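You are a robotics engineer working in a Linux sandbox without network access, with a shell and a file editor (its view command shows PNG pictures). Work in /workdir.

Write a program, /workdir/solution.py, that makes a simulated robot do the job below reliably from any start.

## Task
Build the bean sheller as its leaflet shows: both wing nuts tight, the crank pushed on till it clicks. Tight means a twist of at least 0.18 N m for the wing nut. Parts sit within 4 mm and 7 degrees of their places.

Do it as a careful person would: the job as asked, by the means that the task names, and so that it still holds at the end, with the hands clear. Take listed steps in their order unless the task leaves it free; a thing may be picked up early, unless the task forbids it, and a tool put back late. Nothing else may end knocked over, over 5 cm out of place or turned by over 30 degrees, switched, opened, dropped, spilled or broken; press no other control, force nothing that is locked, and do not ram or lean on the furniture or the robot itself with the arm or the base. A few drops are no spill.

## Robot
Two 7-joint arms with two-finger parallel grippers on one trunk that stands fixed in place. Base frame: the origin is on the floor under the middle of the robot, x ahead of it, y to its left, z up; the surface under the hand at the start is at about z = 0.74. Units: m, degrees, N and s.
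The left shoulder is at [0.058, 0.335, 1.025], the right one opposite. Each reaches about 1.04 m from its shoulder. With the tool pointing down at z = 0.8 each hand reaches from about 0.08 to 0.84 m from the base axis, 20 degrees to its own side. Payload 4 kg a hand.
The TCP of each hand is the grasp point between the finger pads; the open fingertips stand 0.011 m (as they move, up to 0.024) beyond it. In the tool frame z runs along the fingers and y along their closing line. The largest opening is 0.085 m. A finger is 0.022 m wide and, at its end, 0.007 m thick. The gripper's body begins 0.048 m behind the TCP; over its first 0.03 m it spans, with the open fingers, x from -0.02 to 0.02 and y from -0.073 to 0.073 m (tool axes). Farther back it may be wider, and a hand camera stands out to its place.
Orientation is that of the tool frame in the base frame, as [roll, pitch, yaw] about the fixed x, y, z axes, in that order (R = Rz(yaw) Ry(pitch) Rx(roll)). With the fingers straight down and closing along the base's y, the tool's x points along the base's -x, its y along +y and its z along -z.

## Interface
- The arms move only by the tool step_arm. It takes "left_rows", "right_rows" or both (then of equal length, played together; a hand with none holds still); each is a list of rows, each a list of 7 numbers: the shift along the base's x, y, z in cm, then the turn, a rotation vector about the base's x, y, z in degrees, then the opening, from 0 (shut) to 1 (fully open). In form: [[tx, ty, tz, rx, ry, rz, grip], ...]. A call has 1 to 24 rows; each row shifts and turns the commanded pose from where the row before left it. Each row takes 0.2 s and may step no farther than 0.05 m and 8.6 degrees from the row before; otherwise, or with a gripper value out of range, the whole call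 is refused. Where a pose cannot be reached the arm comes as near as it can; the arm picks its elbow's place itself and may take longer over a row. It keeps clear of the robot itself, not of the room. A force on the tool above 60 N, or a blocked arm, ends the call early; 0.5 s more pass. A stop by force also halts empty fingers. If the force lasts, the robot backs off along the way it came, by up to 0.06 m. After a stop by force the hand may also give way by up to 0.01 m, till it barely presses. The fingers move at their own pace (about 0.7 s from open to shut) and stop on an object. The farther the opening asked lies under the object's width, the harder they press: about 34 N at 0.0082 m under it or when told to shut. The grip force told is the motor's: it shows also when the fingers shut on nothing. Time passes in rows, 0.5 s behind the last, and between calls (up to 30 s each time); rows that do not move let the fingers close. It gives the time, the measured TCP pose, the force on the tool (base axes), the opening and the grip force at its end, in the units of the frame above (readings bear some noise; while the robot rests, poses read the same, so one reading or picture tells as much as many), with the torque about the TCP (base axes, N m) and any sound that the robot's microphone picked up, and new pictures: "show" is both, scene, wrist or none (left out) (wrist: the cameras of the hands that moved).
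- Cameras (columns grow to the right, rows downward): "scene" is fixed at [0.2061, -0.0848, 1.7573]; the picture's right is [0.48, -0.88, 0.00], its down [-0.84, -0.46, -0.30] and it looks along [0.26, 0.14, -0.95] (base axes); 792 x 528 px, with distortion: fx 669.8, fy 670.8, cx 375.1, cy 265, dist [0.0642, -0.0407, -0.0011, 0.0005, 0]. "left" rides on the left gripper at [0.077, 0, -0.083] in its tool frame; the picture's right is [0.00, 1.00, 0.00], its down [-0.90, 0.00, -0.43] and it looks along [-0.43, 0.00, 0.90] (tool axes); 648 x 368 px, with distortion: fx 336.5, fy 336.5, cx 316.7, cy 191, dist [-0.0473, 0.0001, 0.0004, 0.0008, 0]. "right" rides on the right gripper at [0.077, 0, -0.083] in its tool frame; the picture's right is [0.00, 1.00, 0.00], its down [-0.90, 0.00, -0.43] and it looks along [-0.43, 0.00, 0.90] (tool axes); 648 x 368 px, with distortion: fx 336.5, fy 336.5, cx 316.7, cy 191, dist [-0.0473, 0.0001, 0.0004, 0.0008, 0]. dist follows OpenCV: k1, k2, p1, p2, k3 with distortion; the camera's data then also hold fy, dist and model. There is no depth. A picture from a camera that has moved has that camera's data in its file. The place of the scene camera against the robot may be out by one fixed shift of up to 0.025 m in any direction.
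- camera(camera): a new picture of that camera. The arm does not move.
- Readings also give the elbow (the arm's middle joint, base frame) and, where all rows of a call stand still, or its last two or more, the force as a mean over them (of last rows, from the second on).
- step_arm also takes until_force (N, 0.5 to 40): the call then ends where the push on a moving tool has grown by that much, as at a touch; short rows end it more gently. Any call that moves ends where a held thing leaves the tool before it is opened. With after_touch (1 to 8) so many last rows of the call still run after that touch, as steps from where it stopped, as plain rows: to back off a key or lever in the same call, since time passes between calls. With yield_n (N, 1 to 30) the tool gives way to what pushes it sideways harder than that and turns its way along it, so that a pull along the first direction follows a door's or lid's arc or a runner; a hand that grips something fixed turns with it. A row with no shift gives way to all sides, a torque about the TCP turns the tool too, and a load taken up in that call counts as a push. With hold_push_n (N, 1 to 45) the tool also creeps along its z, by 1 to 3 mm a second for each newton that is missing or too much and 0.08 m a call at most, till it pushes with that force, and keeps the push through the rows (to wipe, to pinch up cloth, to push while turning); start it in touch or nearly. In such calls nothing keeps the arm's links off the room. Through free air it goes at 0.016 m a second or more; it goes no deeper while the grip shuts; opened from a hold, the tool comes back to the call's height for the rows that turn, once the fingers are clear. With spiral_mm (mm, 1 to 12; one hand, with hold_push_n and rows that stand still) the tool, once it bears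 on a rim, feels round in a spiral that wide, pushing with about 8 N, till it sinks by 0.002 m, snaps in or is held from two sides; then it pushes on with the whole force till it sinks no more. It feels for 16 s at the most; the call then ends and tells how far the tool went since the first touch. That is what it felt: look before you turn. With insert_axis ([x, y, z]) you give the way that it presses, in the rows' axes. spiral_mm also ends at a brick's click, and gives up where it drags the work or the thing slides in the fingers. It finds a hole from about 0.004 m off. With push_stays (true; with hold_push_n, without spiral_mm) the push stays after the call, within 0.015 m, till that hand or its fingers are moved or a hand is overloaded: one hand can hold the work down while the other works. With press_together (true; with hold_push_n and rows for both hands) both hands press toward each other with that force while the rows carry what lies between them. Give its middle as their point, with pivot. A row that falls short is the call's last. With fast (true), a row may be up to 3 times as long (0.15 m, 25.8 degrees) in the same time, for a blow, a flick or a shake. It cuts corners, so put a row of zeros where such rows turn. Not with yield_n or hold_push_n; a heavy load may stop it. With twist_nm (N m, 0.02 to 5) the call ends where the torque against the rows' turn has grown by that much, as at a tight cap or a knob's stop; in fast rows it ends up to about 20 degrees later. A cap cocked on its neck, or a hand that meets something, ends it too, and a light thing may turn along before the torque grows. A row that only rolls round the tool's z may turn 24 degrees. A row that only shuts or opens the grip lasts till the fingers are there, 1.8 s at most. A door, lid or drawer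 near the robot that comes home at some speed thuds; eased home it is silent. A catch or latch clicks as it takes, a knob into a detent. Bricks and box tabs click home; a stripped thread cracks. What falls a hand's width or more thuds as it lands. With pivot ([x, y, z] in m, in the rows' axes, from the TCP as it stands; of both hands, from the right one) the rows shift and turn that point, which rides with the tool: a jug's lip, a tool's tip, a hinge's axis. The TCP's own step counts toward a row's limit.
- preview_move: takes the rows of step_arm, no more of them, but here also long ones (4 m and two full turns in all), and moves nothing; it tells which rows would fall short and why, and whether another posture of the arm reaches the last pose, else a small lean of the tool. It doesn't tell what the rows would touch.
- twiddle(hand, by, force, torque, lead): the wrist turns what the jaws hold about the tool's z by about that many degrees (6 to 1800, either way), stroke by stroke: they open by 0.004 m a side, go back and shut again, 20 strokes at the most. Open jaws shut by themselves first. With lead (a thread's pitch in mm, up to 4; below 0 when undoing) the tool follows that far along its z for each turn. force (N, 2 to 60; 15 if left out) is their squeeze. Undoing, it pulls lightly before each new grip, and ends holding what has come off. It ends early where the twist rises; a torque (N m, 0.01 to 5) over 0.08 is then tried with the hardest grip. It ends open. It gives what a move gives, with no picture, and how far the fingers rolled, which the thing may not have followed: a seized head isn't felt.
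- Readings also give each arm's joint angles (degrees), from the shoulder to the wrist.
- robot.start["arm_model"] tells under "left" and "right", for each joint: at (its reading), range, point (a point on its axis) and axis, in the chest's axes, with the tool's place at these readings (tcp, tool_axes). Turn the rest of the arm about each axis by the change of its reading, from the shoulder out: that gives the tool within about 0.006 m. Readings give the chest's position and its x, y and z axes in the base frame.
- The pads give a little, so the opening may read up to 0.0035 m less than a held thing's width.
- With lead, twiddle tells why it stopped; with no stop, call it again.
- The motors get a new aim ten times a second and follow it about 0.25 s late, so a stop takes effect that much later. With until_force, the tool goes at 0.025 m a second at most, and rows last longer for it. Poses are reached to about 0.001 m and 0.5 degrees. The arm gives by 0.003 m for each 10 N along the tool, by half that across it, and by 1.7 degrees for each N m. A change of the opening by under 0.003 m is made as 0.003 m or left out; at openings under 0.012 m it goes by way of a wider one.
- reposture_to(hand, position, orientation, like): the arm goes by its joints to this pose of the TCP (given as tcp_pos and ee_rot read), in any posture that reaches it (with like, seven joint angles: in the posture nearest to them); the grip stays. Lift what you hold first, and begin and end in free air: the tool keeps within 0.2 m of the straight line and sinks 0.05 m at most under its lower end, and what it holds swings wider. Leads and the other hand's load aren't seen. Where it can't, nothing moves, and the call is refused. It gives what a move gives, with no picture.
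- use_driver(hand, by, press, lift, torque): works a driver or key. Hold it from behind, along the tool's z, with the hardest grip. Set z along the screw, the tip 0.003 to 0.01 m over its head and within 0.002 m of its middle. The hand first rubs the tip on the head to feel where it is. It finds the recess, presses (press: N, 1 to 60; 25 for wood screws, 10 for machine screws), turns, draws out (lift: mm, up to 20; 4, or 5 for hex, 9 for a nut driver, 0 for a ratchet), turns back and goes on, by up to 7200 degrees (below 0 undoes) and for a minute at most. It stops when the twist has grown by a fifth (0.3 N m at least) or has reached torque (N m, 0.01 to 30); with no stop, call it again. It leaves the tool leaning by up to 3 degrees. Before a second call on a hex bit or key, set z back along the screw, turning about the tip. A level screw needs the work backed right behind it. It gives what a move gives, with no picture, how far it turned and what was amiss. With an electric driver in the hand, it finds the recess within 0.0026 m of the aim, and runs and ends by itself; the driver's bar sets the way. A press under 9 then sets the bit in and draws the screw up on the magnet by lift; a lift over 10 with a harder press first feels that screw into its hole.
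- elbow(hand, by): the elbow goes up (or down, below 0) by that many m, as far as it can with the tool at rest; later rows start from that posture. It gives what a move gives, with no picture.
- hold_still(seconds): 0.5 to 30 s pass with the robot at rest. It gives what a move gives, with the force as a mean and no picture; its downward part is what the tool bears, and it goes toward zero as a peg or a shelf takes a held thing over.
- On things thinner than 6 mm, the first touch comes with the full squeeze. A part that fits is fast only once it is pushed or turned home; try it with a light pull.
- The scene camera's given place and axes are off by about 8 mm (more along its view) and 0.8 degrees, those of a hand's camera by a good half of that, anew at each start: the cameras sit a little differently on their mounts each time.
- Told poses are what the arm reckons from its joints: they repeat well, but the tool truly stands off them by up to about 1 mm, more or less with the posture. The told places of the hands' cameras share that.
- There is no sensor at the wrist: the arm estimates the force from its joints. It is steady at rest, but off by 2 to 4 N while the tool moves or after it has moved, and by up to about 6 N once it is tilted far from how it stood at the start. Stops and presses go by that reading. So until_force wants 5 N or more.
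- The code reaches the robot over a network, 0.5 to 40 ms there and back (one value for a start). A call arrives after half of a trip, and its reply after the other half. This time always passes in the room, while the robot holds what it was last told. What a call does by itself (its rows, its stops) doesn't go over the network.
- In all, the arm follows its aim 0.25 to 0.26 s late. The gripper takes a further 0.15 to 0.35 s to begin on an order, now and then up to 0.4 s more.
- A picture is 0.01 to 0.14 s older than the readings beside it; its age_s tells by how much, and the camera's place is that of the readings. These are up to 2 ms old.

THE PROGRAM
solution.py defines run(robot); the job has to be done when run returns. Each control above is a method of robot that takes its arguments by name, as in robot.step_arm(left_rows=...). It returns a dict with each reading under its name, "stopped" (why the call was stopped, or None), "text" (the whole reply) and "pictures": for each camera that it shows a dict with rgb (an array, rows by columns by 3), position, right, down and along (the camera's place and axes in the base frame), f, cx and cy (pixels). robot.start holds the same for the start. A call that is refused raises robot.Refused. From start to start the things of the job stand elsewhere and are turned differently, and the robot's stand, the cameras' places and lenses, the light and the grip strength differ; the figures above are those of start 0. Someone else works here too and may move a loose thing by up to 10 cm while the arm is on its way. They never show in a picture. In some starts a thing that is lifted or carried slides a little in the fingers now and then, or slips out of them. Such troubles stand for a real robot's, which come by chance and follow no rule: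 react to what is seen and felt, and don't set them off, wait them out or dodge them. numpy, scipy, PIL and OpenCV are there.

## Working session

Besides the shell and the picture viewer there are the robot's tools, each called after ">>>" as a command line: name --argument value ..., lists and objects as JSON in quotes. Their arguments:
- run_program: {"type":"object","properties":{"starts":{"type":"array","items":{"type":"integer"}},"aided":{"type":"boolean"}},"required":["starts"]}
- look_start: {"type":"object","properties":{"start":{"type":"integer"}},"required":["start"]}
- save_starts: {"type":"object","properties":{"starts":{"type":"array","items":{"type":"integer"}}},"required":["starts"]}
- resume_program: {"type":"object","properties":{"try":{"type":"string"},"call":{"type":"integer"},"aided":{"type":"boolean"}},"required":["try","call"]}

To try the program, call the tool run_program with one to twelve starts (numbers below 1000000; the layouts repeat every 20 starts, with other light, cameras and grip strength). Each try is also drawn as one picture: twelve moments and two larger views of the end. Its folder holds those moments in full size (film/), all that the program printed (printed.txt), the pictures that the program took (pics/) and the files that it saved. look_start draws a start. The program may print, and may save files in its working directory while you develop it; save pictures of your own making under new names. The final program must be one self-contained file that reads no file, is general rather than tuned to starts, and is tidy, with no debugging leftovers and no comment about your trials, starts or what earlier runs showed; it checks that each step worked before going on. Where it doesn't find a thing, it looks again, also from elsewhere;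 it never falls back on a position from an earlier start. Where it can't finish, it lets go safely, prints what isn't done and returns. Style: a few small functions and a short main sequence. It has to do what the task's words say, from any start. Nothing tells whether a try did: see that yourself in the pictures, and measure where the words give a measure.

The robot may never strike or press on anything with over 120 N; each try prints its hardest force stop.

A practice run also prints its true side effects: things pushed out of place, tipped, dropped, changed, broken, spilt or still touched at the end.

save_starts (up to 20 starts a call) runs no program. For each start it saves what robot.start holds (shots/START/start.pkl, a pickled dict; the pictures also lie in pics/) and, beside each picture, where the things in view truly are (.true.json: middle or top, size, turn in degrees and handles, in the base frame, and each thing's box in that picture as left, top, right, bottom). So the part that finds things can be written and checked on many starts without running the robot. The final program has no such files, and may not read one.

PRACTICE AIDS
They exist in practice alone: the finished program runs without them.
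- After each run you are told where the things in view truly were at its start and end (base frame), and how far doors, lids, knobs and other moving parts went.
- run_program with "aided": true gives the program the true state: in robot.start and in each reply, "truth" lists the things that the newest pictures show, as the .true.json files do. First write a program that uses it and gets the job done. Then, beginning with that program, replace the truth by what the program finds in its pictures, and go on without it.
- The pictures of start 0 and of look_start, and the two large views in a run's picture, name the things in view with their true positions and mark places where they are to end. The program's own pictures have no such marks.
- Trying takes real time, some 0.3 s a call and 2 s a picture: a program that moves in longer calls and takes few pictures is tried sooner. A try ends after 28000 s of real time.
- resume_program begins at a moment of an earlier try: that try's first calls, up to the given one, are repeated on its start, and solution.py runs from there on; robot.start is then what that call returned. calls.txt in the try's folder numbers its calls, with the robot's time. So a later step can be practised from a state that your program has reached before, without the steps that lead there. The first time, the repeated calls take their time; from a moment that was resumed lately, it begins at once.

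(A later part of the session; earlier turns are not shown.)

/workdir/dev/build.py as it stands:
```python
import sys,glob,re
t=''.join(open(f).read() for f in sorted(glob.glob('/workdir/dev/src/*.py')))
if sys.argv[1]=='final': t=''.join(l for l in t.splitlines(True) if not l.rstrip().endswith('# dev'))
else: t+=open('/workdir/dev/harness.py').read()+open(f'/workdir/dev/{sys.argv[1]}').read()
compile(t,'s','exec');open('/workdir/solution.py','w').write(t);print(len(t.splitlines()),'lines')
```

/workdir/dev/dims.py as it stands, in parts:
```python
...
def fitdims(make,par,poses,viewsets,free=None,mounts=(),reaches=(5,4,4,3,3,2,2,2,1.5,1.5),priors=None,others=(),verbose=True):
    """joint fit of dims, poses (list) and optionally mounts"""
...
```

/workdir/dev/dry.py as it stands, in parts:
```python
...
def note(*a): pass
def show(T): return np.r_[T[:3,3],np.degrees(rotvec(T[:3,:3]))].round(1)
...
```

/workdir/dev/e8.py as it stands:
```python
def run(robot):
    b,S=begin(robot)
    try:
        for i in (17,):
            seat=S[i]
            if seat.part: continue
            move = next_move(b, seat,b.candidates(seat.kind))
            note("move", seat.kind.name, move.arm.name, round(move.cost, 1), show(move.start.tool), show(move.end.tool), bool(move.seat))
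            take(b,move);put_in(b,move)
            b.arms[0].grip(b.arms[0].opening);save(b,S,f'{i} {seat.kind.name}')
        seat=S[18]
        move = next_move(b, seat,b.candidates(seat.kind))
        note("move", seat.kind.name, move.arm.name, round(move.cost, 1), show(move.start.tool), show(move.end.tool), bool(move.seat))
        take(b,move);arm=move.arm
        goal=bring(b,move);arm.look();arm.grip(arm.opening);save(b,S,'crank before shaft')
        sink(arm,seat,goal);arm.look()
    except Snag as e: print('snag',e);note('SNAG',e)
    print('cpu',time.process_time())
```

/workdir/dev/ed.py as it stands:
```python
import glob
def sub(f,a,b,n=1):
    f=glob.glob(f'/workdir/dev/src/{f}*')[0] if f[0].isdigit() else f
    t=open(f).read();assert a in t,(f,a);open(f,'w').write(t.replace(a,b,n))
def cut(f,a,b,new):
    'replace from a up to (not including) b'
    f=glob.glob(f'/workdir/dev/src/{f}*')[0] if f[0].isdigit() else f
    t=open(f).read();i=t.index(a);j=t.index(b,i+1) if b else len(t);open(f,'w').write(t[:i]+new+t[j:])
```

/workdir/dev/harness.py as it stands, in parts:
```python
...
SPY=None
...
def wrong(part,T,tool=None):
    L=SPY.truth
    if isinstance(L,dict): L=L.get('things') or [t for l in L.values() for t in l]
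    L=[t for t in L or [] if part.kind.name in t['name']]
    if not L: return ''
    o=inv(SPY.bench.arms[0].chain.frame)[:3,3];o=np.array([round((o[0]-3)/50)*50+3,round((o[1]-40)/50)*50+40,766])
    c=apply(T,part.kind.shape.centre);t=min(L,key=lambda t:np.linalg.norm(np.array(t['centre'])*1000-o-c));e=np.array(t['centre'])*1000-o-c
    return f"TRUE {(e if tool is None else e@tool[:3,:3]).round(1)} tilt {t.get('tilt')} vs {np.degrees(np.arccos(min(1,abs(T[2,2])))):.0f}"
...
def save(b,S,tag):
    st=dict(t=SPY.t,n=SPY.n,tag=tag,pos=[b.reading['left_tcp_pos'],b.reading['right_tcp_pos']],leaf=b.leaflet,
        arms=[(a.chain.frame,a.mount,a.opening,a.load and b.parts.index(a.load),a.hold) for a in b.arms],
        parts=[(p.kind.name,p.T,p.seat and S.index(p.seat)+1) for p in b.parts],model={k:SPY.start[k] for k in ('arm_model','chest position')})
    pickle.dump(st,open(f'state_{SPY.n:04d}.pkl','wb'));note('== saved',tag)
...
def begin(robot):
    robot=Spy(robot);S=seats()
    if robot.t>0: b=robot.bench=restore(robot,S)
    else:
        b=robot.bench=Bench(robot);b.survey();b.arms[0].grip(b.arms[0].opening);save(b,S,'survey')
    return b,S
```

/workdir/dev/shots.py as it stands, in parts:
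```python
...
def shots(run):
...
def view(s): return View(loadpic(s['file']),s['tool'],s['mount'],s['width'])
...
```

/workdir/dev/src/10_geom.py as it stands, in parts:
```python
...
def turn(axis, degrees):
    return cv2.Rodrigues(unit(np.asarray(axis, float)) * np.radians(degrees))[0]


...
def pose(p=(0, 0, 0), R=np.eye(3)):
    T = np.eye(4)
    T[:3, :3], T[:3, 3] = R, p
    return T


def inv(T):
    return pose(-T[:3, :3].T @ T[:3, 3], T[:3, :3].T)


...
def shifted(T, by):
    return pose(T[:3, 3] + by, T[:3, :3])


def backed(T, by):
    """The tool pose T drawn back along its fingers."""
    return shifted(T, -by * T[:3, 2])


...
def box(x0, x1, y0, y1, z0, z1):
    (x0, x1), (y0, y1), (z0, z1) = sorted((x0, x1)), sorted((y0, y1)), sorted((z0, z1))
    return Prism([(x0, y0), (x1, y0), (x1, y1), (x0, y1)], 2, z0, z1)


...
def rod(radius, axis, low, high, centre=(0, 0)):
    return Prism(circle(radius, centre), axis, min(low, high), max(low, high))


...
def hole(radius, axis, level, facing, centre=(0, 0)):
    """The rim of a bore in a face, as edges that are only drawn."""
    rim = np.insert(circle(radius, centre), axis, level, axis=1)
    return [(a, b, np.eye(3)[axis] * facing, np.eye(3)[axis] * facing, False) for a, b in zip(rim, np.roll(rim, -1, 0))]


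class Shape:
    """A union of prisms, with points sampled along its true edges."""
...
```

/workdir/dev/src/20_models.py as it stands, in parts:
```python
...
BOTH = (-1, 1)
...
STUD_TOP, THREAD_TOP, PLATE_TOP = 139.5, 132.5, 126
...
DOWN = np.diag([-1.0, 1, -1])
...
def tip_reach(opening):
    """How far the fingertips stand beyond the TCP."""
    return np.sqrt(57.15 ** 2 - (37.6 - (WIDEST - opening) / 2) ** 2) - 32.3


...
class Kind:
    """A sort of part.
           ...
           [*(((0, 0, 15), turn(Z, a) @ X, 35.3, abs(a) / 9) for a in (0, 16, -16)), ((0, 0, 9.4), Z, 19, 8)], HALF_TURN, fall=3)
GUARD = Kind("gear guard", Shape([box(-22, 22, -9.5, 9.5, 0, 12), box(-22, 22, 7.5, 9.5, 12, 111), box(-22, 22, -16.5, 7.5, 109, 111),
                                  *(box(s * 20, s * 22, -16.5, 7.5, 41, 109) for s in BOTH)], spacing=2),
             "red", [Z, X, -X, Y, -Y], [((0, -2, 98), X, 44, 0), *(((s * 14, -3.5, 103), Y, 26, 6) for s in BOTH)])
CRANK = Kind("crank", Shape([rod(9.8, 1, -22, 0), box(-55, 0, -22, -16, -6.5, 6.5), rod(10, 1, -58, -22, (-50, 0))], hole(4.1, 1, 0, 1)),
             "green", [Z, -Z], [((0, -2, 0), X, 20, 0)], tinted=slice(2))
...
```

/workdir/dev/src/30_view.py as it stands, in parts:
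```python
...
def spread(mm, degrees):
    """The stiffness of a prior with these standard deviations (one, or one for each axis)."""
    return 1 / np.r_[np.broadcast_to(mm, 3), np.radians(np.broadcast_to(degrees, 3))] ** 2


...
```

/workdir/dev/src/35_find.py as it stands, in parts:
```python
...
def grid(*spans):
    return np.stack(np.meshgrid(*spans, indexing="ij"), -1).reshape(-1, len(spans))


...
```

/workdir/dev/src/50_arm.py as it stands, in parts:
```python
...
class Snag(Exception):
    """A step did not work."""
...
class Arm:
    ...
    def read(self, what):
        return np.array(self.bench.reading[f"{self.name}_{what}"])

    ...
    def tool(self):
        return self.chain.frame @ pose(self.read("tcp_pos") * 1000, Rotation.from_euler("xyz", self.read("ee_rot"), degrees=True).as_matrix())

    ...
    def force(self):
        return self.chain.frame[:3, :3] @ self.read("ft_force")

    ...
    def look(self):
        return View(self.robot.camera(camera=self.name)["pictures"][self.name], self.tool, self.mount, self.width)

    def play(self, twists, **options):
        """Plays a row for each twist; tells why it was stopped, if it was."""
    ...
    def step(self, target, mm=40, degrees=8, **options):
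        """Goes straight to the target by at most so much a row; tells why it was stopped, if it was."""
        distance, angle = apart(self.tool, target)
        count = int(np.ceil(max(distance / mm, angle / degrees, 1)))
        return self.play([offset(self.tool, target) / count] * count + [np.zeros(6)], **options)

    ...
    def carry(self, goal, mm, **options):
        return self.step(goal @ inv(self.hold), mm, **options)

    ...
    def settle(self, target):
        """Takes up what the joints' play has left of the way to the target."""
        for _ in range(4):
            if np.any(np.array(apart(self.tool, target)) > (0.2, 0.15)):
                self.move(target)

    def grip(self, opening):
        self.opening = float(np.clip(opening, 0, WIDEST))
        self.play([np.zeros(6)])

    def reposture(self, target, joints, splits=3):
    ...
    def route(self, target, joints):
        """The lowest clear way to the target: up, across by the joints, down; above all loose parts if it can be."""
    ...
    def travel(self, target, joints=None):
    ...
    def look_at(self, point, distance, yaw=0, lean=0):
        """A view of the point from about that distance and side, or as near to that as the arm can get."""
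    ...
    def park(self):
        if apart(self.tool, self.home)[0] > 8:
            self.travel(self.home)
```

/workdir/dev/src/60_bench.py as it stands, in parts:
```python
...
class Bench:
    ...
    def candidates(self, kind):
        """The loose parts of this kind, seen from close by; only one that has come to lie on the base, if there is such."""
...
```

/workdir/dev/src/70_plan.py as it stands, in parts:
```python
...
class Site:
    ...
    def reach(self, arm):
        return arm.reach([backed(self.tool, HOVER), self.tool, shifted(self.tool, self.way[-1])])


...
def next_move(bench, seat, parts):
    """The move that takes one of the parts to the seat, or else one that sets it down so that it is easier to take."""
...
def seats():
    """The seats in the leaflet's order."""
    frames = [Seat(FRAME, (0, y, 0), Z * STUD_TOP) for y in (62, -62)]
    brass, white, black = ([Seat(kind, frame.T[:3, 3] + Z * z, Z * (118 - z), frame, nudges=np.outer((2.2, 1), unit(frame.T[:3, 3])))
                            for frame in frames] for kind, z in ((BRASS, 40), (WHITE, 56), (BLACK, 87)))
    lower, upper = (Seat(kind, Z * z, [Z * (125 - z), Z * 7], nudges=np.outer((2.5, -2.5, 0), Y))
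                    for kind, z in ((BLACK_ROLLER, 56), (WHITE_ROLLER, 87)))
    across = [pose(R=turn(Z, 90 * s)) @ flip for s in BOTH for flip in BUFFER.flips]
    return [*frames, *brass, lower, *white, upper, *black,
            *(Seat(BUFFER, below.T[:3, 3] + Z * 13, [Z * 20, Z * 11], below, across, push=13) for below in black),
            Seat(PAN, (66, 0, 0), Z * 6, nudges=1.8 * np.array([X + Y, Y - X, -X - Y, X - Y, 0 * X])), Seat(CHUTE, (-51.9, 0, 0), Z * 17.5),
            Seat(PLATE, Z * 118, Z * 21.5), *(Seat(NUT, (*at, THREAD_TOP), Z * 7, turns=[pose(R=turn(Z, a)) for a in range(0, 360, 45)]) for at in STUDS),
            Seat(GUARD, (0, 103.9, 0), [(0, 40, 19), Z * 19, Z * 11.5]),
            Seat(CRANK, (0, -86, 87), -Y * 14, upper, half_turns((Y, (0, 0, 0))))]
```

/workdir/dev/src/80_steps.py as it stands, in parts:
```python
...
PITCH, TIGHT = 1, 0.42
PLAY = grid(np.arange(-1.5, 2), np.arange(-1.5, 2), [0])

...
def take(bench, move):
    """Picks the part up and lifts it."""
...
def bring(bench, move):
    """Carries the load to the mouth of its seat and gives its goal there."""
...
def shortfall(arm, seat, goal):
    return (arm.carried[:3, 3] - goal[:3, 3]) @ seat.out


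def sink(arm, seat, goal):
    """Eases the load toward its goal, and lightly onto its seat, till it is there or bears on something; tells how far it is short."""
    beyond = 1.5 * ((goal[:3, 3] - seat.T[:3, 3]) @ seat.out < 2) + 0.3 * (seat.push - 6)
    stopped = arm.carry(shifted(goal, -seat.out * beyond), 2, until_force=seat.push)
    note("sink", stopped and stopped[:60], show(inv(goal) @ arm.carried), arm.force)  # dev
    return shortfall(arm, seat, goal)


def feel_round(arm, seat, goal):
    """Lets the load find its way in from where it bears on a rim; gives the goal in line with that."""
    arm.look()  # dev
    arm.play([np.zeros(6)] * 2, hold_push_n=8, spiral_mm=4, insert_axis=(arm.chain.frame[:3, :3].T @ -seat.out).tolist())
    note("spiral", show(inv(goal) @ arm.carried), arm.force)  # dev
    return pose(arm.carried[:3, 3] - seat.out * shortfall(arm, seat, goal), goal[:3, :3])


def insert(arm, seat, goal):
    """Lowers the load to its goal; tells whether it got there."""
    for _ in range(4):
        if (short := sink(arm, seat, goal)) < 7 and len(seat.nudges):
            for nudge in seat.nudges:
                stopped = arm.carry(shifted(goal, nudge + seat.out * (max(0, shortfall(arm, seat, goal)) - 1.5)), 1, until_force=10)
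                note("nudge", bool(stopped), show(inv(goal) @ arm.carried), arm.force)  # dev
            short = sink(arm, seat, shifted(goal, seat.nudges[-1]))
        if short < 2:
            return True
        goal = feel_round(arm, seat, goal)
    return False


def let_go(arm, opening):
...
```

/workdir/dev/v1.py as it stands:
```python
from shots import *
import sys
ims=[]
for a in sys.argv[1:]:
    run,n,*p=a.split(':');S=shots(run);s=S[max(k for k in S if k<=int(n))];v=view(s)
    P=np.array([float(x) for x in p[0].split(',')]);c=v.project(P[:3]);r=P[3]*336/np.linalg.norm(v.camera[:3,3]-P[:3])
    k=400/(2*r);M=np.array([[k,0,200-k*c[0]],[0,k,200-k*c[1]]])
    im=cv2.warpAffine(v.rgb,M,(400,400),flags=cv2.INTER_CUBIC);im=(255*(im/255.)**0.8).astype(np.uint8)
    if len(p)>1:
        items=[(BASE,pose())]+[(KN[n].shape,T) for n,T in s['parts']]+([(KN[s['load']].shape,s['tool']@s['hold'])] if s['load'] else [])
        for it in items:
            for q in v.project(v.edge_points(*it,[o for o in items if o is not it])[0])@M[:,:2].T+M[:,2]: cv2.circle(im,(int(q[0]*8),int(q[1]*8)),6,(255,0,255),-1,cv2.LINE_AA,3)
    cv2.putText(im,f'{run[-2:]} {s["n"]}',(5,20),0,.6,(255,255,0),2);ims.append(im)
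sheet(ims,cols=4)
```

```bash
cd /workdir/dev; python3 - <<'E'
from ed import *
cut('20','GUARD = Kind','CRANK = Kind','''GUARD = Kind("gear guard", Shape([box(-21.7, 21.7, -9.8, 9.8, 0, 12), box(-21.7, 21.7, 6.7, 9.8, 12, 110.8),
                                  box(-21.7, 21.7, -15.8, 6.7, 108.7, 110.8),
                                  *(box(s * 19.6, s * 21.7, -15.8, 6.7, 40.3, 108.7) for s in BOTH)], spacing=2),
             "red", [Z, X, -X, Y, -Y], [((0, -2, 98), X, 44, 0), *(((s * 14, -3, 103), Y, 26, 6) for s in BOTH)])
''')
sub('80','def insert(arm','''def tap_round(arm, seat, goal):
    """Tries the load beside the rim that it bears on, without dragging it; gives the goal in line with the way in."""
    short = shortfall(arm, seat, goal)
    for by in TAPS:
        arm.carry(shifted(arm.carried, seat.out * 4), 2)
        arm.settle(shifted(goal, by + seat.out * (short + 4)) @ inv(arm.hold))
        arm.carry(shifted(goal, by + seat.out * (short - 4)), 2, until_force=seat.push)
        note("tap", by, show(inv(goal) @ arm.carried), arm.force)  # dev
        if shortfall(arm, seat, goal) < short - 3:
            return shifted(goal, by)
    raise Snag(f"the {seat.kind.name} finds no way in")


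def insert(arm''')
sub('80',"goal = feel_round(arm, seat, goal)","goal = (tap_round if seat.kind is GUARD else feel_round)(arm, seat, goal)")
sub('80',"PLAY = grid","TAPS = sorted(grid((0, 1, -1), (0, 1, -1, 2, -2), [0]), key=np.linalg.norm)\nPLAY = grid")
sub('70',"(0, 103.9, 0)","(0, 104, 0)")
E
python3 build.py e8.py
```

```text
1694 lines
```

>>> resume_program --try "012_start36" --call 578 --aided true

```text
start 36: the program ran to its end; ended at 1251 s after 45 calls; force stops 0; side effects: bs crank is still touched; picture: runs/020_start36/film.png
truly, at the start (base frame, m): side frame middle [0.623, 0.28, 0.811], turned -90.0 degrees; brass bearing middle [0.613, -0.038, 0.76], turned -45.0 degrees; white bearing middle [0.7, -0.144, 0.755], turned -42.0 degrees; black bearing middle [0.702, -0.271, 0.752], turned -107.0 degrees; red buffer middle [0.621, -0.251, 0.76], turned -58.0 degrees; side frame middle [0.623, 0.34, 0.811], turned -90.0 degrees; brass bearing middle [0.695, -0.205, 0.748], turned 0.0 degrees; white bearing middle [0.634, -0.106, 0.767], turned -91.0 degrees; black bearing middle [0.587, -0.205, 0.764], turned -26.0 degrees; red buffer middle [0.576, -0.275, 0.76], turned -90.0 degrees; black roller middle [0.527, 0.397, 0.772], turned 0.0 degrees; white roller middle [0.457, 0.386, 0.772], turned 0.0 degrees; feed chute middle [0.626, 0.437, 0.786], turned 11.0 degrees; gear guard middle [0.706, 0.387, 0.795], turned 13.0 degrees; top plate middle [0.383, 0.385, 0.765], turned -90.0 degrees; pod pan middle [0.379, 0.185, 0.765], turned 10.0 degrees
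truly, at the end (base frame, m): side frame middle [0.554, 0.027, 0.825], turned 90.0 degrees; side frame middle [0.553, 0.153, 0.825], turned 90.0 degrees; black bearing middle [0.554, 0.152, 0.865], turned 90.0 degrees; red buffer middle [0.553, 0.153, 0.875], turned 145.0 degrees; black roller middle [0.553, 0.104, 0.822], turned 0.0 degrees; white roller middle [0.554, 0.092, 0.853], turned 0.0 degrees; feed chute middle [0.505, 0.089, 0.8], turned -90.0 degrees; gear guard middle [0.554, 0.191, 0.821], turned -90.0 degrees; top plate middle [0.553, 0.089, 0.888], turned 90.0 degrees; pod pan middle [0.618, 0.091, 0.779], turned 90.0 degrees; wing nut middle [0.389, -0.056, 0.759], turned -16.0 degrees; wing nut middle [0.45, -0.301, 0.759], turned -155.0 degrees; sheller crank middle [0.408, -0.125, 0.762], turned -180.0 degrees; plywood work board middle [0.508, 0.105, 0.757], turned -90.0 degrees; sheller base middle [0.567, 0.11, 0.829], turned -90.0 degrees; sheller leaflet middle [0.813, 0.115, 0.873], turned -85.0 degrees
snag stopped in row 11 (right hand): the force on the tool changed by as much as was asked; the commanded pose now lies on the row's line, as far along as the tool got
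cpu 7.261691095
```

```bash
cd /workdir/dev; cat ../runs/020_start36/log.txt; tail -12 ../runs/020_start36/texts.txt | cut -c1-430
```

```text
[578 1149s] restored /workdir/runs/012_start36/state_0578.pkl
[582 1165s] studied gear guard 1300.47 [0.48 0.77] 1300.48 [0.48 0.77] [0.02 0.21 0.21] TRUE [0.3 0.9 0.1] tilt 0 vs 0
[582 1165s] move gear guard left 0.6 [151.7  295.94  79.69 178.74  20.38  -0.04] [   0.    102.    106.23  127.28 -127.28    0.  ] True
[585 1177s] before grasp [-0.25  0.34  0.24  0.18  0.12 -0.19] 0.38 TRUE [ 0.4  0.6 -0.1] tilt 0 vs 0
[592 1186s] gripped 43.9 34.4 [ 0.2  0.3 -1.2] [ 0.89  0.29  0.03  0.23 -0.17  0.03]
[594 1188s] in hand [ 0.03  0.06  0.02 -0.04  0.09  0.06] 0.47 43.9 TRUE [ 0.2 -0.8 -0. ] tilt 0 vs 0
[597 1194s] in hand [-0.03 -0.03  0.04 -0.06  0.01 -0.12] 0.47 43.9 TRUE [-0.7 -0.1 -0.1] tilt 0 vs 0
[597 1194s] base seen [ 0.27 -0.02  0.03 -0.17 -0.16  0.02] 0.51
[606 1207s] sink None [ 0.25 -0.5  -0.16 -0.13 -0.05 -0.27] [1.3 1.5 0.5]
[612 1221s] seated [ 0.44 -0.71 -0.22 -0.04  0.29  0.47] 0.51 -0.1 TRUE [ 1.   0.  -0.4] tilt 0 vs 0
[613 1222s] == saved 17 gear guard
[618 1242s] studied crank 516.67 [0.35 0.22] 522.93 [0.36 0.25] [-0.54  0.49 -0.15] TRUE [-0.1 -1.1  0. ] tilt 90 vs 0
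[618 1242s] move crank right 12.3 [-119.64 -192.55   16.65 -119.6  -119.01  -15.17] [   0.    -93.6   107.89 -119.27 -119.27  -15.7 ] True
[621 1247s] before grasp [-0.32 -0.01 -0.41  0.06 -0.66  0.13] 0.34 TRUE [ 0.2 -1.   0.7] tilt 90 vs 0
[623 1251s] SNAG stopped in row 11 (right hand): the force on the tool changed by as much as was asked; the commanded pose now lies on the row's line, as far along as the tool got
612 camera left {} | taken None None None None None
613 step_arm left {} | left joints allow a turn about the tool's z of: [360.0, -80.0] [0.5326, 0.2253, 0.9412] [0.0, 0.7, -0.1] [-0.11, 0.07, -0.09] 0.0605 0.0
614 reposture_to left {} |  [0.3301, 0.3698, 1.0801] [1.2, 1.5, 0.4] [-0.03, 0.14, -0.29] 0.0605 0.1
615 reposture_to right {} |  [0.3976, -0.1363, 0.8833] [1.9, -0.3, 1.6] [-0.18, 0.34, 0.23] 0.032 0.1
616 camera right {} | taken None None None None None
617 reposture_to right {} |  [0.3957, -0.1133, 0.8837] [2.2, 0.3, 0.7] [-0.16, 0.28, 0.02] 0.032 0.0
618 camera right {} | taken None None None None None
619 step_arm right {} | right joints allow a turn about the tool's z of: [340.0, -140.0] [0.3957, -0.1133, 0.8837] [2.2, 0.2, 0.6] [-0.15, 0.28, 0.02] 0.036 0.0
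620 reposture_to right {} |  [0.4339, -0.1197, 0.8507] [3.1, 1.5, 0.6] [-0.41, 0.43, 0.15] 0.036 0.1
621 camera right {} | taken None None None None None
622 step_arm right {} | right joints allow a turn about the tool's z of: [310.0, -170.0] [0.4324, -0.1109, 0.8171] [3.5, -0.1, 0.8] [-0.2, 0.49, 0.14] 0.036 0.1
623 step_arm right {'until_force': 7} | right joints allow a turn about the tool's z of: [310.0, -170.0] / stopped in row 11 (right hand): the force on the tool changed by as much as was asked; the commanded pose now lies on the row's line, as far along as the tool got [0.4336, -0.1053, 0.7942] [0.5, 2.2, 2.3] [-0.45, 0.06, 0.12] 0.036 0.6
```

```bash
cd /workdir/dev; python3 v1.py 020_start36:616:-140,-210,-4,55 020_start36:616:-140,-210,-4,55:m 020_start36:618:-140,-210,-4,55 020_start36:618:-140,-210,-4,55:m 020_start36:621:-140,-210,-4,55 020_start36:621:-140,-210,-4,55:m 020_start36:621:-120,-200,-4,25 020_start36:621:-120,-200,-4,25:m; ls ../runs/020_start36/film; python3 -c "
from PIL import Image
im=Image.open('/workdir/runs/020_start36/film.png');print(im.size);a=Image.open('/workdir/pics/a.png');W=Image.new('RGB',(1600,1300));W.paste(a,(0,0));W.paste(im.crop((0,600,1280,1000)).resize((1600,500)),(0,800));W.save('/workdir/pics/a.png')"
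```

```text
00_1148s.png
01_1148s.png
02_1148s.png
03_1208s.png
04_1208s.png
05_1208s.png
06_1208s.png
07_1208s.png
08_1208s.png
09_1251s.png
10_1251s.png
11_1251s.png
(1280, 1000)
```

View /workdir/pics/a.png

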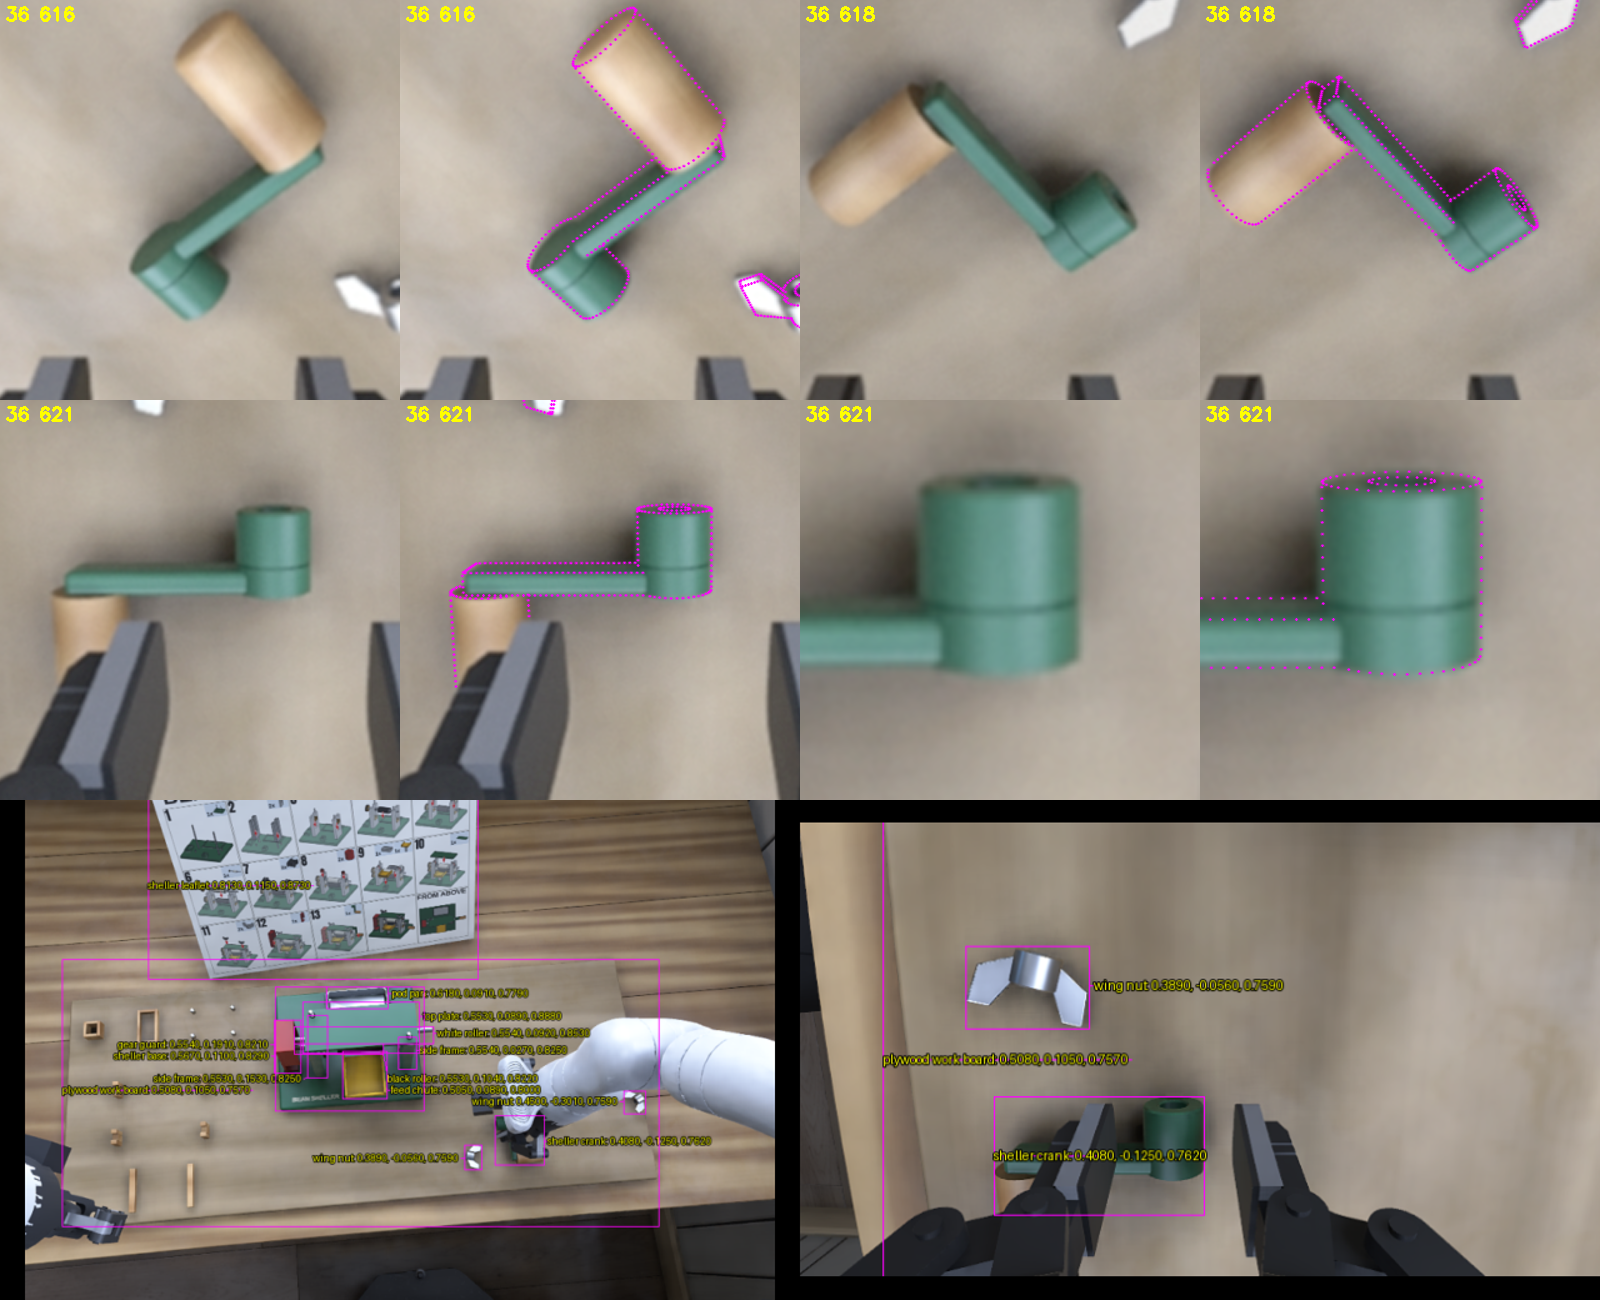

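```bash
cd /workdir/dev; cat > g4.py <<'E'
from shots import *
import dims
from dims import fitdims
for k in ('Shape','box','edge_terms','twist_rows','spread','offset','twisted','apply','inv'): setattr(dims,k,globals()[k])
S=shots('020_start36')
def make(r=9.8,h=22,a0=16,a1=22,al=55,ah=6.5,hr=10,h1=58,hx=50,h0=22,b=4.1):
    return Shape([rod(r,1,-h,0),box(-al,0,-a1,-a0,-ah,ah),rod(hr,1,-h1,-h0,(-hx,0))],hole(b,1,0,1))
T0=[T for n,T in S[621]['parts'] if n=='crank'][0]
par=dict(r=9.8,h=22,a0=16,a1=22,al=55,ah=6.5,hr=10,h1=58,hx=50,h0=22,b=4.1)
V=[[view(S[n]) for n in (616,618,621)]]
fitdims(make,par,[T0],V,priors=[spread((5,5,.3),(.3,.3,5))])
E
python3 g4.py; grep -oh '"name": "sheller crank"[^}]*' ../shots/*/pics/*.true.json | cut -c1-170| sort | uniq | head -30
```

```text
share 0.59 {'r': 9.53, 'h': 21.68, 'a0': 15.63, 'a1': 21.37, 'al': 54.29, 'ah': 6.18, 'hr': 9.85, 'h1': 58.37, 'hx': 49.92, 'h0': 21.49, 'b': 8.94}
  pose [-119.91 -185.31   -3.91] [-0.13  0.13 -0.07]
```

```bash
cd /workdir/dev; python3 - <<'E'
from ed import *
cut('20','CRANK = Kind','KIT = ','''CRANK = Kind("crank", Shape([rod(9.7, 1, -21.8, 0), box(-54.5, 0, -21.6, -15.8, -6.3, 6.3), rod(9.9, 1, -58.5, -21.6, (-50, 0))],
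                            hole(4.5, 1, 0, 1)), "green", [Z, -Z], [((0, -0.3, 0), X, 20, 0)], tinted=slice(2))
''')
E
cat > e9.py <<'E'
def run(robot):
    b,S=begin(robot)
    try:
        seat=S[18]
        move = next_move(b, seat,b.candidates(seat.kind))
        note("move", seat.kind.name, move.arm.name, round(move.cost, 1), show(move.start.tool), show(move.end.tool), bool(move.seat))
        take(b,move);arm=move.arm
        goal=bring(b,move);arm.look();arm.grip(arm.opening);save(b,S,'crank before shaft');note('goal',show(goal))
        s=sink(arm,seat,goal);arm.look();note(wrong(arm.load,arm.carried))
        if s>11:
            goal=feel_round(arm,seat,goal);s=sink(arm,seat,goal);arm.look();note(wrong(arm.load,arm.carried))
        arm.grip(arm.opening);save(b,S,'crank on shaft')
        for k in range(8):
            st=arm.carry(shifted(arm.carried,Y*1.2),1.2)
            note('push',st,show(inv(goal)@arm.carried),arm.force,b.reading['text'][-200:].replace('\n','/'))
            v=arm.look();note(wrong(arm.load,arm.carried),wrong(S[14].part,S[14].part.T))
    except Snag as e: print('snag',e);note('SNAG',e)
    print('cpu',time.process_time())
E
python3 build.py e9.py; grep -n "^61[234] " ../runs/020_start36/calls.txt
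```

```text
1694 lines
612:612 1221.3 s camera
613:613 1222.3 s step_arm
614:614 1225.6 s reposture_to
```

>>> resume_program --try "020_start36" --call 613 --aided true

```text
start 36: the program ran to its end; ended at 1281 s after 47 calls; force stops 0; side effects: bs mid0 is still touched; bs crank is still touched; picture: runs/021_start36/film.png
truly, at the start (base frame, m): side frame middle [0.623, 0.28, 0.811], turned -90.0 degrees; brass bearing middle [0.613, -0.038, 0.76], turned -45.0 degrees; white bearing middle [0.7, -0.144, 0.755], turned -42.0 degrees; black bearing middle [0.702, -0.271, 0.752], turned -107.0 degrees; red buffer middle [0.621, -0.251, 0.76], turned -58.0 degrees; side frame middle [0.623, 0.34, 0.811], turned -90.0 degrees; brass bearing middle [0.695, -0.205, 0.748], turned 0.0 degrees; white bearing middle [0.634, -0.106, 0.767], turned -91.0 degrees; black bearing middle [0.587, -0.205, 0.764], turned -26.0 degrees; red buffer middle [0.576, -0.275, 0.76], turned -90.0 degrees; black roller middle [0.527, 0.397, 0.772], turned 0.0 degrees; white roller middle [0.457, 0.386, 0.772], turned 0.0 degrees; feed chute middle [0.626, 0.437, 0.786], turned 11.0 degrees; gear guard middle [0.706, 0.387, 0.795], turned 13.0 degrees; top plate middle [0.383, 0.385, 0.765], turned -90.0 degrees; pod pan middle [0.379, 0.185, 0.765], turned 10.0 degrees
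truly, at the end (base frame, m): side frame middle [0.554, 0.029, 0.825], turned 90.0 degrees; brass bearing middle [0.553, 0.154, 0.814], turned -90.0 degrees; side frame middle [0.553, 0.153, 0.825], turned 90.0 degrees; brass bearing middle [0.554, 0.028, 0.814], turned -89.0 degrees; white bearing middle [0.554, 0.154, 0.837], turned -90.0 degrees; black bearing middle [0.554, 0.154, 0.865], turned 90.0 degrees; red buffer middle [0.554, 0.154, 0.875], turned 145.0 degrees; black roller middle [0.554, 0.105, 0.822], turned 0.0 degrees; white roller middle [0.554, 0.095, 0.853], turned -1.0 degrees; feed chute middle [0.505, 0.09, 0.8], turned -90.0 degrees; gear guard middle [0.554, 0.191, 0.821], turned -90.0 degrees; top plate middle [0.553, 0.09, 0.888], turned 90.0 degrees; pod pan middle [0.618, 0.091, 0.779], turned 90.0 degrees; wing nut middle [0.389, -0.056, 0.759], turned -16.0 degrees; wing nut middle [0.45, -0.301, 0.759], turned -155.0 degrees; sheller crank middle [0.53, -0.023, 0.854], turned -180.0 degrees
cpu 3.298359643
```

```bash
cd /workdir/dev; cat ../runs/021_start36/log.txt | cut -c1-260; tail -24 ../runs/021_start36/texts.txt | grep -v camera | cut -c1-430
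```

```text
[613 1222s] restored /workdir/runs/020_start36/state_0613.pkl
[618 1242s] studied crank 540.2 [0.36 0.26] 541.76 [0.36 0.26] [-0.01  0.32  0.04] TRUE [-0.2 -0.6  0.6] tilt 90 vs 0
[618 1242s] move crank right 9.0 [-119.65 -190.54   13.95 -119.13 -118.99  -15.85] [   0.    -91.25  105.47 -119.27 -119.27  -15.7 ] True
[621 1247s] before grasp [-0.31 -0.09 -0.23 -0.11 -0.31  0.03] 0.33 TRUE [ 0.1 -0.5  0.9] tilt 90 vs 0
[628 1256s] gripped 20.2 34.2 [4.3  1.69 0.7 ] [-0.14  0.37 -0.52 -0.29 -0.04  0.02]
[630 1258s] in hand [-0.23 -0.    0.09 -0.14 -1.17  0.11] 0.4 20.2 TRUE [ 0.2 -0.   0.2] tilt 90 vs 1
[633 1261s] in hand [-0.11 -0.03  0.17 -0.12 -0.34  0.06] 0.39 20.2 
[633 1261s] base seen [ 0.43 -0.59  0.08 -0.22  0.06  0.03] 0.48
[633 1261s] mate seen [ 0.01 -0.   -0.    0.01 -0.    0.13] 0.13
[641 1268s] == saved crank before shaft
[641 1268s] goal [  0.64 -86.59  87.06  -0.21   0.06   0.16]
[642 1271s] sink None [ 0.13  0.8   0.19 -0.27  0.24  0.35] [ 3.  -1.  -1.5]
[643 1271s] TRUE [0.1 0.3 0.4] tilt 91 vs 1
[644 1271s] == saved crank on shaft
[645 1272s] push None [ 0.58  1.23  0.08 -0.47  0.14  0.22] [ 1.79 -3.   -1.  ] bow: [0.3199, -0.21, 1.333]/right joints allow a turn about the tool's z of: [280.0, -150.0]/chest position: [-0.0, -0.0, 1.0249]/chest axes: [[1.0, 0.0, 0.0], [0.0, 1.0, 0.0001], 
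[646 1272s] TRUE [ 0.7 -0.2  0.4] tilt 91 vs 1 TRUE [ 0. -1.  0.] tilt 0 vs 0
[647 1274s] push None [ 0.68  1.47 -0.04 -0.67  0.14  0.22] [ 2.09 -4.   -1.8 ] w: [0.3201, -0.209, 1.3329]/right joints allow a turn about the tool's z of: [280.0, -150.0]/chest position: [-0.0, -0.0, 1.0249]/chest axes: [[1.0, 0.0, 0.0], [0.0, 1.0, 0.0001], 
[648 1274s] TRUE [0.6 0.5 0.4] tilt 90 vs 1 TRUE [ 0. -1.  0.] tilt 0 vs 0
[649 1275s] push None [ 0.98  1.97 -0.24 -0.67  0.14  0.22] [ 2.69 -3.5  -1.9 ] w: [0.3201, -0.209, 1.3329]/right joints allow a turn about the tool's z of: [280.0, -150.0]/chest position: [-0.0, -0.0, 1.0249]/chest axes: [[1.0, 0.0, 0.0], [0.0, 1.0, 0.0001], 
[650 1275s] TRUE [0.3 0.  0.6] tilt 90 vs 1 TRUE [0. 0. 0.] tilt 0 vs 0
[651 1276s] push None [ 0.95  2.23 -0.25 -0.77  0.24  0.25] [ 2.09 -4.8  -1.3 ] w: [0.3199, -0.209, 1.3321]/right joints allow a turn about the tool's z of: [280.0, -150.0]/chest position: [-0.0, -0.0, 1.0249]/chest axes: [[1.0, 0.0, 0.0], [0.0, 1.0, 0.0001], 
[652 1276s] TRUE [ 0.3 -0.2  0.6] tilt 90 vs 1 TRUE [0. 0. 0.] tilt 0 vs 0
[653 1277s] push None [ 1.16  2.33 -0.25 -0.77  0.24  0.15] [ 1.69 -6.2  -1.1 ] 0.3199, -0.2081, 1.3319]/right joints allow a turn about the tool's z of: [280.0, -150.0]/chest position: [-0.0, -0.0001, 1.0249]/chest axes: [[1.0, 0.0, 0.0], [0.0, 1.0, 0.0002], 
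[654 1277s] TRUE [ 0.1 -0.4  0.6] tilt 90 vs 1 TRUE [0. 0. 0.] tilt 0 vs 0
[655 1278s] push None [ 1.42  2.4  -0.25 -0.87  0.33  0.18] [ 1.29 -7.7  -0.7 ] [0.321, -0.2079, 1.3319]/right joints allow a turn about the tool's z of: [280.0, -150.0]/chest position: [-0.0, -0.0001, 1.0249]/chest axes: [[1.0, 0.0, 0.0], [0.0, 1.0, 0.0002], 
[656 1278s] TRUE [-0.1 -0.4  0.5] tilt 90 vs 1 TRUE [0. 0. 0.] tilt 0 vs 0
[657 1280s] push None [ 1.36  2.5  -0.25 -0.87  0.24  0.15] [ 1.69 -8.9  -0.61]  [0.3201, -0.208, 1.332]/right joints allow a turn about the tool's z of: [280.0, -150.0]/chest position: [-0.0, -0.0001, 1.0249]/chest axes: [[1.0, 0.0, 0.0], [0.0, 1.0, 0.0003], 
[658 1280s] TRUE [-0.1 -0.5  0.5] tilt 90 vs 1 TRUE [0. 0. 0.] tilt 0 vs 0
[659 1281s] push None [ 1.63  2.36 -0.06 -0.97  0.33  0.08] [  0.88 -11.7   -0.01]  -0.2069, 1.3308]/right joints allow a turn about the tool's z of: [280.0, -150.0]/chest position: [-0.0, -0.0002, 1.0249]/chest axes: [[1.0, 0.0, 0.0001], [0.0, 1.0, 0.0003], [
[660 1281s] TRUE [-0.3  0.6  0.2] tilt 90 vs 1 TRUE [0. 0. 0.] tilt 0 vs 0
637 step_arm right {} | right joints allow a turn about the tool's z of: [280.0, -150.0] [0.5541, -0.0184, 0.8724] [2.5, 1.3, -0.4] [-0.37, 0.25, 0.19] 0.0202 34.2
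638 step_arm right {} | right joints allow a turn about the tool's z of: [280.0, -150.0] [0.5534, -0.0183, 0.8728] [3.7, 0.7, 0.5] [-0.32, 0.48, 0.16] 0.0202 34.1
639 step_arm right {} | right joints allow a turn about the tool's z of: [280.0, -150.0] [0.5534, -0.0183, 0.8728] [3.6, 0.7, 0.4] [-0.31, 0.48, 0.16] 0.0202 33.5
641 step_arm right {} | right joints allow a turn about the tool's z of: [280.0, -150.0] [0.5535, -0.0183, 0.8729] [3.7, 0.7, 0.4] [-0.31, 0.49, 0.16] 0.0202 34.9
642 step_arm right {'until_force': 6} | right joints allow a turn about the tool's z of: [280.0, -150.0] [0.5541, -0.0004, 0.8731] [3.0, -1.0, -1.5] [-0.45, 0.3, 0.26] 0.0202 34.2
644 step_arm right {} | right joints allow a turn about the tool's z of: [280.0, -150.0] [0.5541, -0.0003, 0.8732] [3.2, -1.3, -1.8] [-0.48, 0.31, 0.26] 0.0202 34.1
645 step_arm right {} | right joints allow a turn about the tool's z of: [280.0, -150.0] [0.5545, 0.0001, 0.873] [1.8, -3.0, -1.0] [-0.53, 0.21, 0.22] 0.0202 33.8
647 step_arm right {} | right joints allow a turn about the tool's z of: [280.0, -150.0] [0.5546, 0.0004, 0.8729] [2.1, -4.0, -1.8] [-0.59, 0.2, 0.21] 0.0202 33.7
649 step_arm right {} | right joints allow a turn about the tool's z of: [280.0, -150.0] [0.5549, 0.0009, 0.8727] [2.7, -3.5, -1.9] [-0.7, 0.28, 0.24] 0.0202 34.0
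651 step_arm right {} | right joints allow a turn about the tool's z of: [280.0, -150.0] [0.5549, 0.0012, 0.8727] [2.1, -4.8, -1.3] [-0.71, 0.28, 0.27] 0.0202 34.4
653 step_arm right {} | right joints allow a turn about the tool's z of: [280.0, -150.0] [0.5551, 0.0013, 0.8727] [1.7, -6.2, -1.1] [-0.71, 0.29, 0.29] 0.0202 34.5
655 step_arm right {} | right joints allow a turn about the tool's z of: [280.0, -150.0] [0.5554, 0.0014, 0.8727] [1.3, -7.7, -0.7] [-0.7, 0.31, 0.32] 0.0202 33.9
657 step_arm right {} | right joints allow a turn about the tool's z of: [280.0, -150.0] [0.5553, 0.0015, 0.8727] [1.7, -8.9, -0.6] [-0.68, 0.29, 0.33] 0.0202 33.6
659 step_arm right {} | right joints allow a turn about the tool's z of: [280.0, -150.0] [0.5556, 0.0014, 0.8729] [0.9, -11.7, 0.0] [-0.67, 0.31, 0.36] 0.0202 34.1
```

```bash
cd /workdir/dev; cat > e10.py <<'E'
def run(robot):
    b,S=begin(robot)
    L,R=b.arms
    try:
        seat=S[18]
        part=let_go(R,36);R.look();note(wrong(part,part.T),[t for t in SPY.truth if 'crank' in t['name']])
        robot.hold_still(seconds=3);R.look();note([t for t in SPY.truth if 'crank' in t['name']])
        part.T=pose((0,-86,87),turn(Y,-90));part.seat=seat
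        R.look_at(np.array([0,-110,70]),200,60,-20);note([t for t in SPY.truth if 'crank' in t['name']])
        L.grip(4);R.grip(4)
        hold=pose((0,15,PLATE_TOP),turn(X,-15)@turn(Z,-90)@DOWN)@pose(-Z*tip_reach(4))
        c,j=L.reach([backed(hold,30),hold]);note(c,j,show(hold),hold[:3,0],hold[:3,2])
        L.travel(backed(hold,30),j);L.move(backed(hold,6))
        st=L.play([np.zeros(6)]*10,hold_push_n=35,push_stays=True);note(st,L.force,show(inv(hold)@L.tool))
        push=pose((0,-112,87),turn(X,15)@turn(Z,90)@DOWN)@pose((10,0,2-tip_reach(4)))
        c,j=R.reach([shifted(push,Z*60),push]);note(c,j,show(push),push[:3,0],push[:3,2])
        up,over,j=R.route(shifted(push,Z*60-Y*8),j)
        R.move(up);R.reposture(over,j);R.move(shifted(push,-Y*8));R.look();R.grip(4);save(b,S,'before push')
        st=R.step(shifted(push,Y*10),2,until_force=8);note(st,show(R.tool)-show(push),R.force,L.force)
        for k in range(14):
            st=R.play([np.r_[Y*2,0,0,0],np.zeros(6)])
            note('push',st,(show(R.tool)-show(push))[:3],R.force,L.force,L.tool[:3,3],{k:v for k,v in b.reading.items() if 'sound' in k or 'hear' in k})
            v=R.look();note([(t['name'],t['centre']) for t in SPY.truth if t['name'] in('sheller crank','top plate','white roller')])
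            if 'click' in b.reading['text'] or R.force[1]<-50: note(b.reading['text'],list(b.reading));break
        R.move(shifted(R.tool,-Y*20));R.move(shifted(R.tool,Z*60));L.move(backed(hold,40));R.grip(85)
        R.look_at(np.array([0,-110,70]),200,60,-20);note([t for t in SPY.truth if 'crank' in t['name']])
        L.park();R.park()
    except Snag as e: print('snag',e);note('SNAG',e)
    print('cpu',time.process_time())
E
python3 build.py e10.py; grep -n "^64[345] " ../runs/021_start36/calls.txt; python3 - <<'E'
exec(open('/workdir/dev/src/10_geom.py').read());DOWN=np.diag([-1.0,1,-1])
for R in (turn(X,-15)@turn(Z,-90)@DOWN,turn(X,15)@turn(Z,90)@DOWN): print(R[:,0].round(2),R[:,2].round(2))
E
```

```text
1705 lines
643:643 1270.7 s camera
644:644 1271.4 s step_arm
645:645 1272.5 s step_arm
[-0.    0.97 -0.26] [ 0.   -0.26 -0.97]
[-0.   -0.97 -0.26] [ 0.    0.26 -0.97]
```

>>> resume_program --try "021_start36" --call 644 --aided true

```text
start 36: the program ran to its end; ended at 1329 s after 50 calls; force stops 0; side effects: bs bridge is still touched; picture: runs/022_start36/film.png
truly, at the start (base frame, m): side frame middle [0.623, 0.28, 0.811], turned -90.0 degrees; brass bearing middle [0.613, -0.038, 0.76], turned -45.0 degrees; white bearing middle [0.7, -0.144, 0.755], turned -42.0 degrees; black bearing middle [0.702, -0.271, 0.752], turned -107.0 degrees; red buffer middle [0.621, -0.251, 0.76], turned -58.0 degrees; side frame middle [0.623, 0.34, 0.811], turned -90.0 degrees; brass bearing middle [0.695, -0.205, 0.748], turned 0.0 degrees; white bearing middle [0.634, -0.106, 0.767], turned -91.0 degrees; black bearing middle [0.587, -0.205, 0.764], turned -26.0 degrees; red buffer middle [0.576, -0.275, 0.76], turned -90.0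 degrees; black roller middle [0.527, 0.397, 0.772], turned 0.0 degrees; white roller middle [0.457, 0.386, 0.772], turned 0.0 degrees; feed chute middle [0.626, 0.437, 0.786], turned 11.0 degrees; gear guard middle [0.706, 0.387, 0.795], turned 13.0 degrees; top plate middle [0.383, 0.385, 0.765], turned -90.0 degrees; pod pan middle [0.379, 0.185, 0.765], turned 10.0 degrees
truly, at the end (base frame, m): side frame middle [0.555, 0.027, 0.825], turned 90.0 degrees; white bearing middle [0.555, 0.028, 0.837], turned -90.0 degrees; black bearing middle [0.555, 0.028, 0.865], turned -90.0 degrees; red buffer middle [0.555, 0.028, 0.875], turned 144.0 degrees; side frame middle [0.554, 0.153, 0.825], turned 90.0 degrees; brass bearing middle [0.555, 0.027, 0.814], turned -89.0 degrees; black bearing middle [0.554, 0.154, 0.865], turned 90.0 degrees; red buffer middle [0.554, 0.154, 0.875], turned 145.0 degrees; black roller middle [0.554, 0.104, 0.822], turned 1.0 degrees; white roller middle [0.554, 0.094, 0.853], turned 0.0 degrees; feed chute middle [0.506, 0.089, 0.8], turned -90.0 degrees; gear guard middle [0.555, 0.191, 0.821], turned -90.0 degrees; top plate middle [0.555, 0.089, 0.888], turned 90.0 degrees; pod pan middle [0.619, 0.091, 0.779], turned 90.0 degrees; wing nut middle [0.389, -0.056, 0.759], turned -16.0 degrees; wing nut middle [0.451, -0.301, 0.759], turned -155.0 degrees
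snag stopped in row 2 (right hand): the held thing left the tool; the commanded pose is now the measured one
cpu 1.628259442
```

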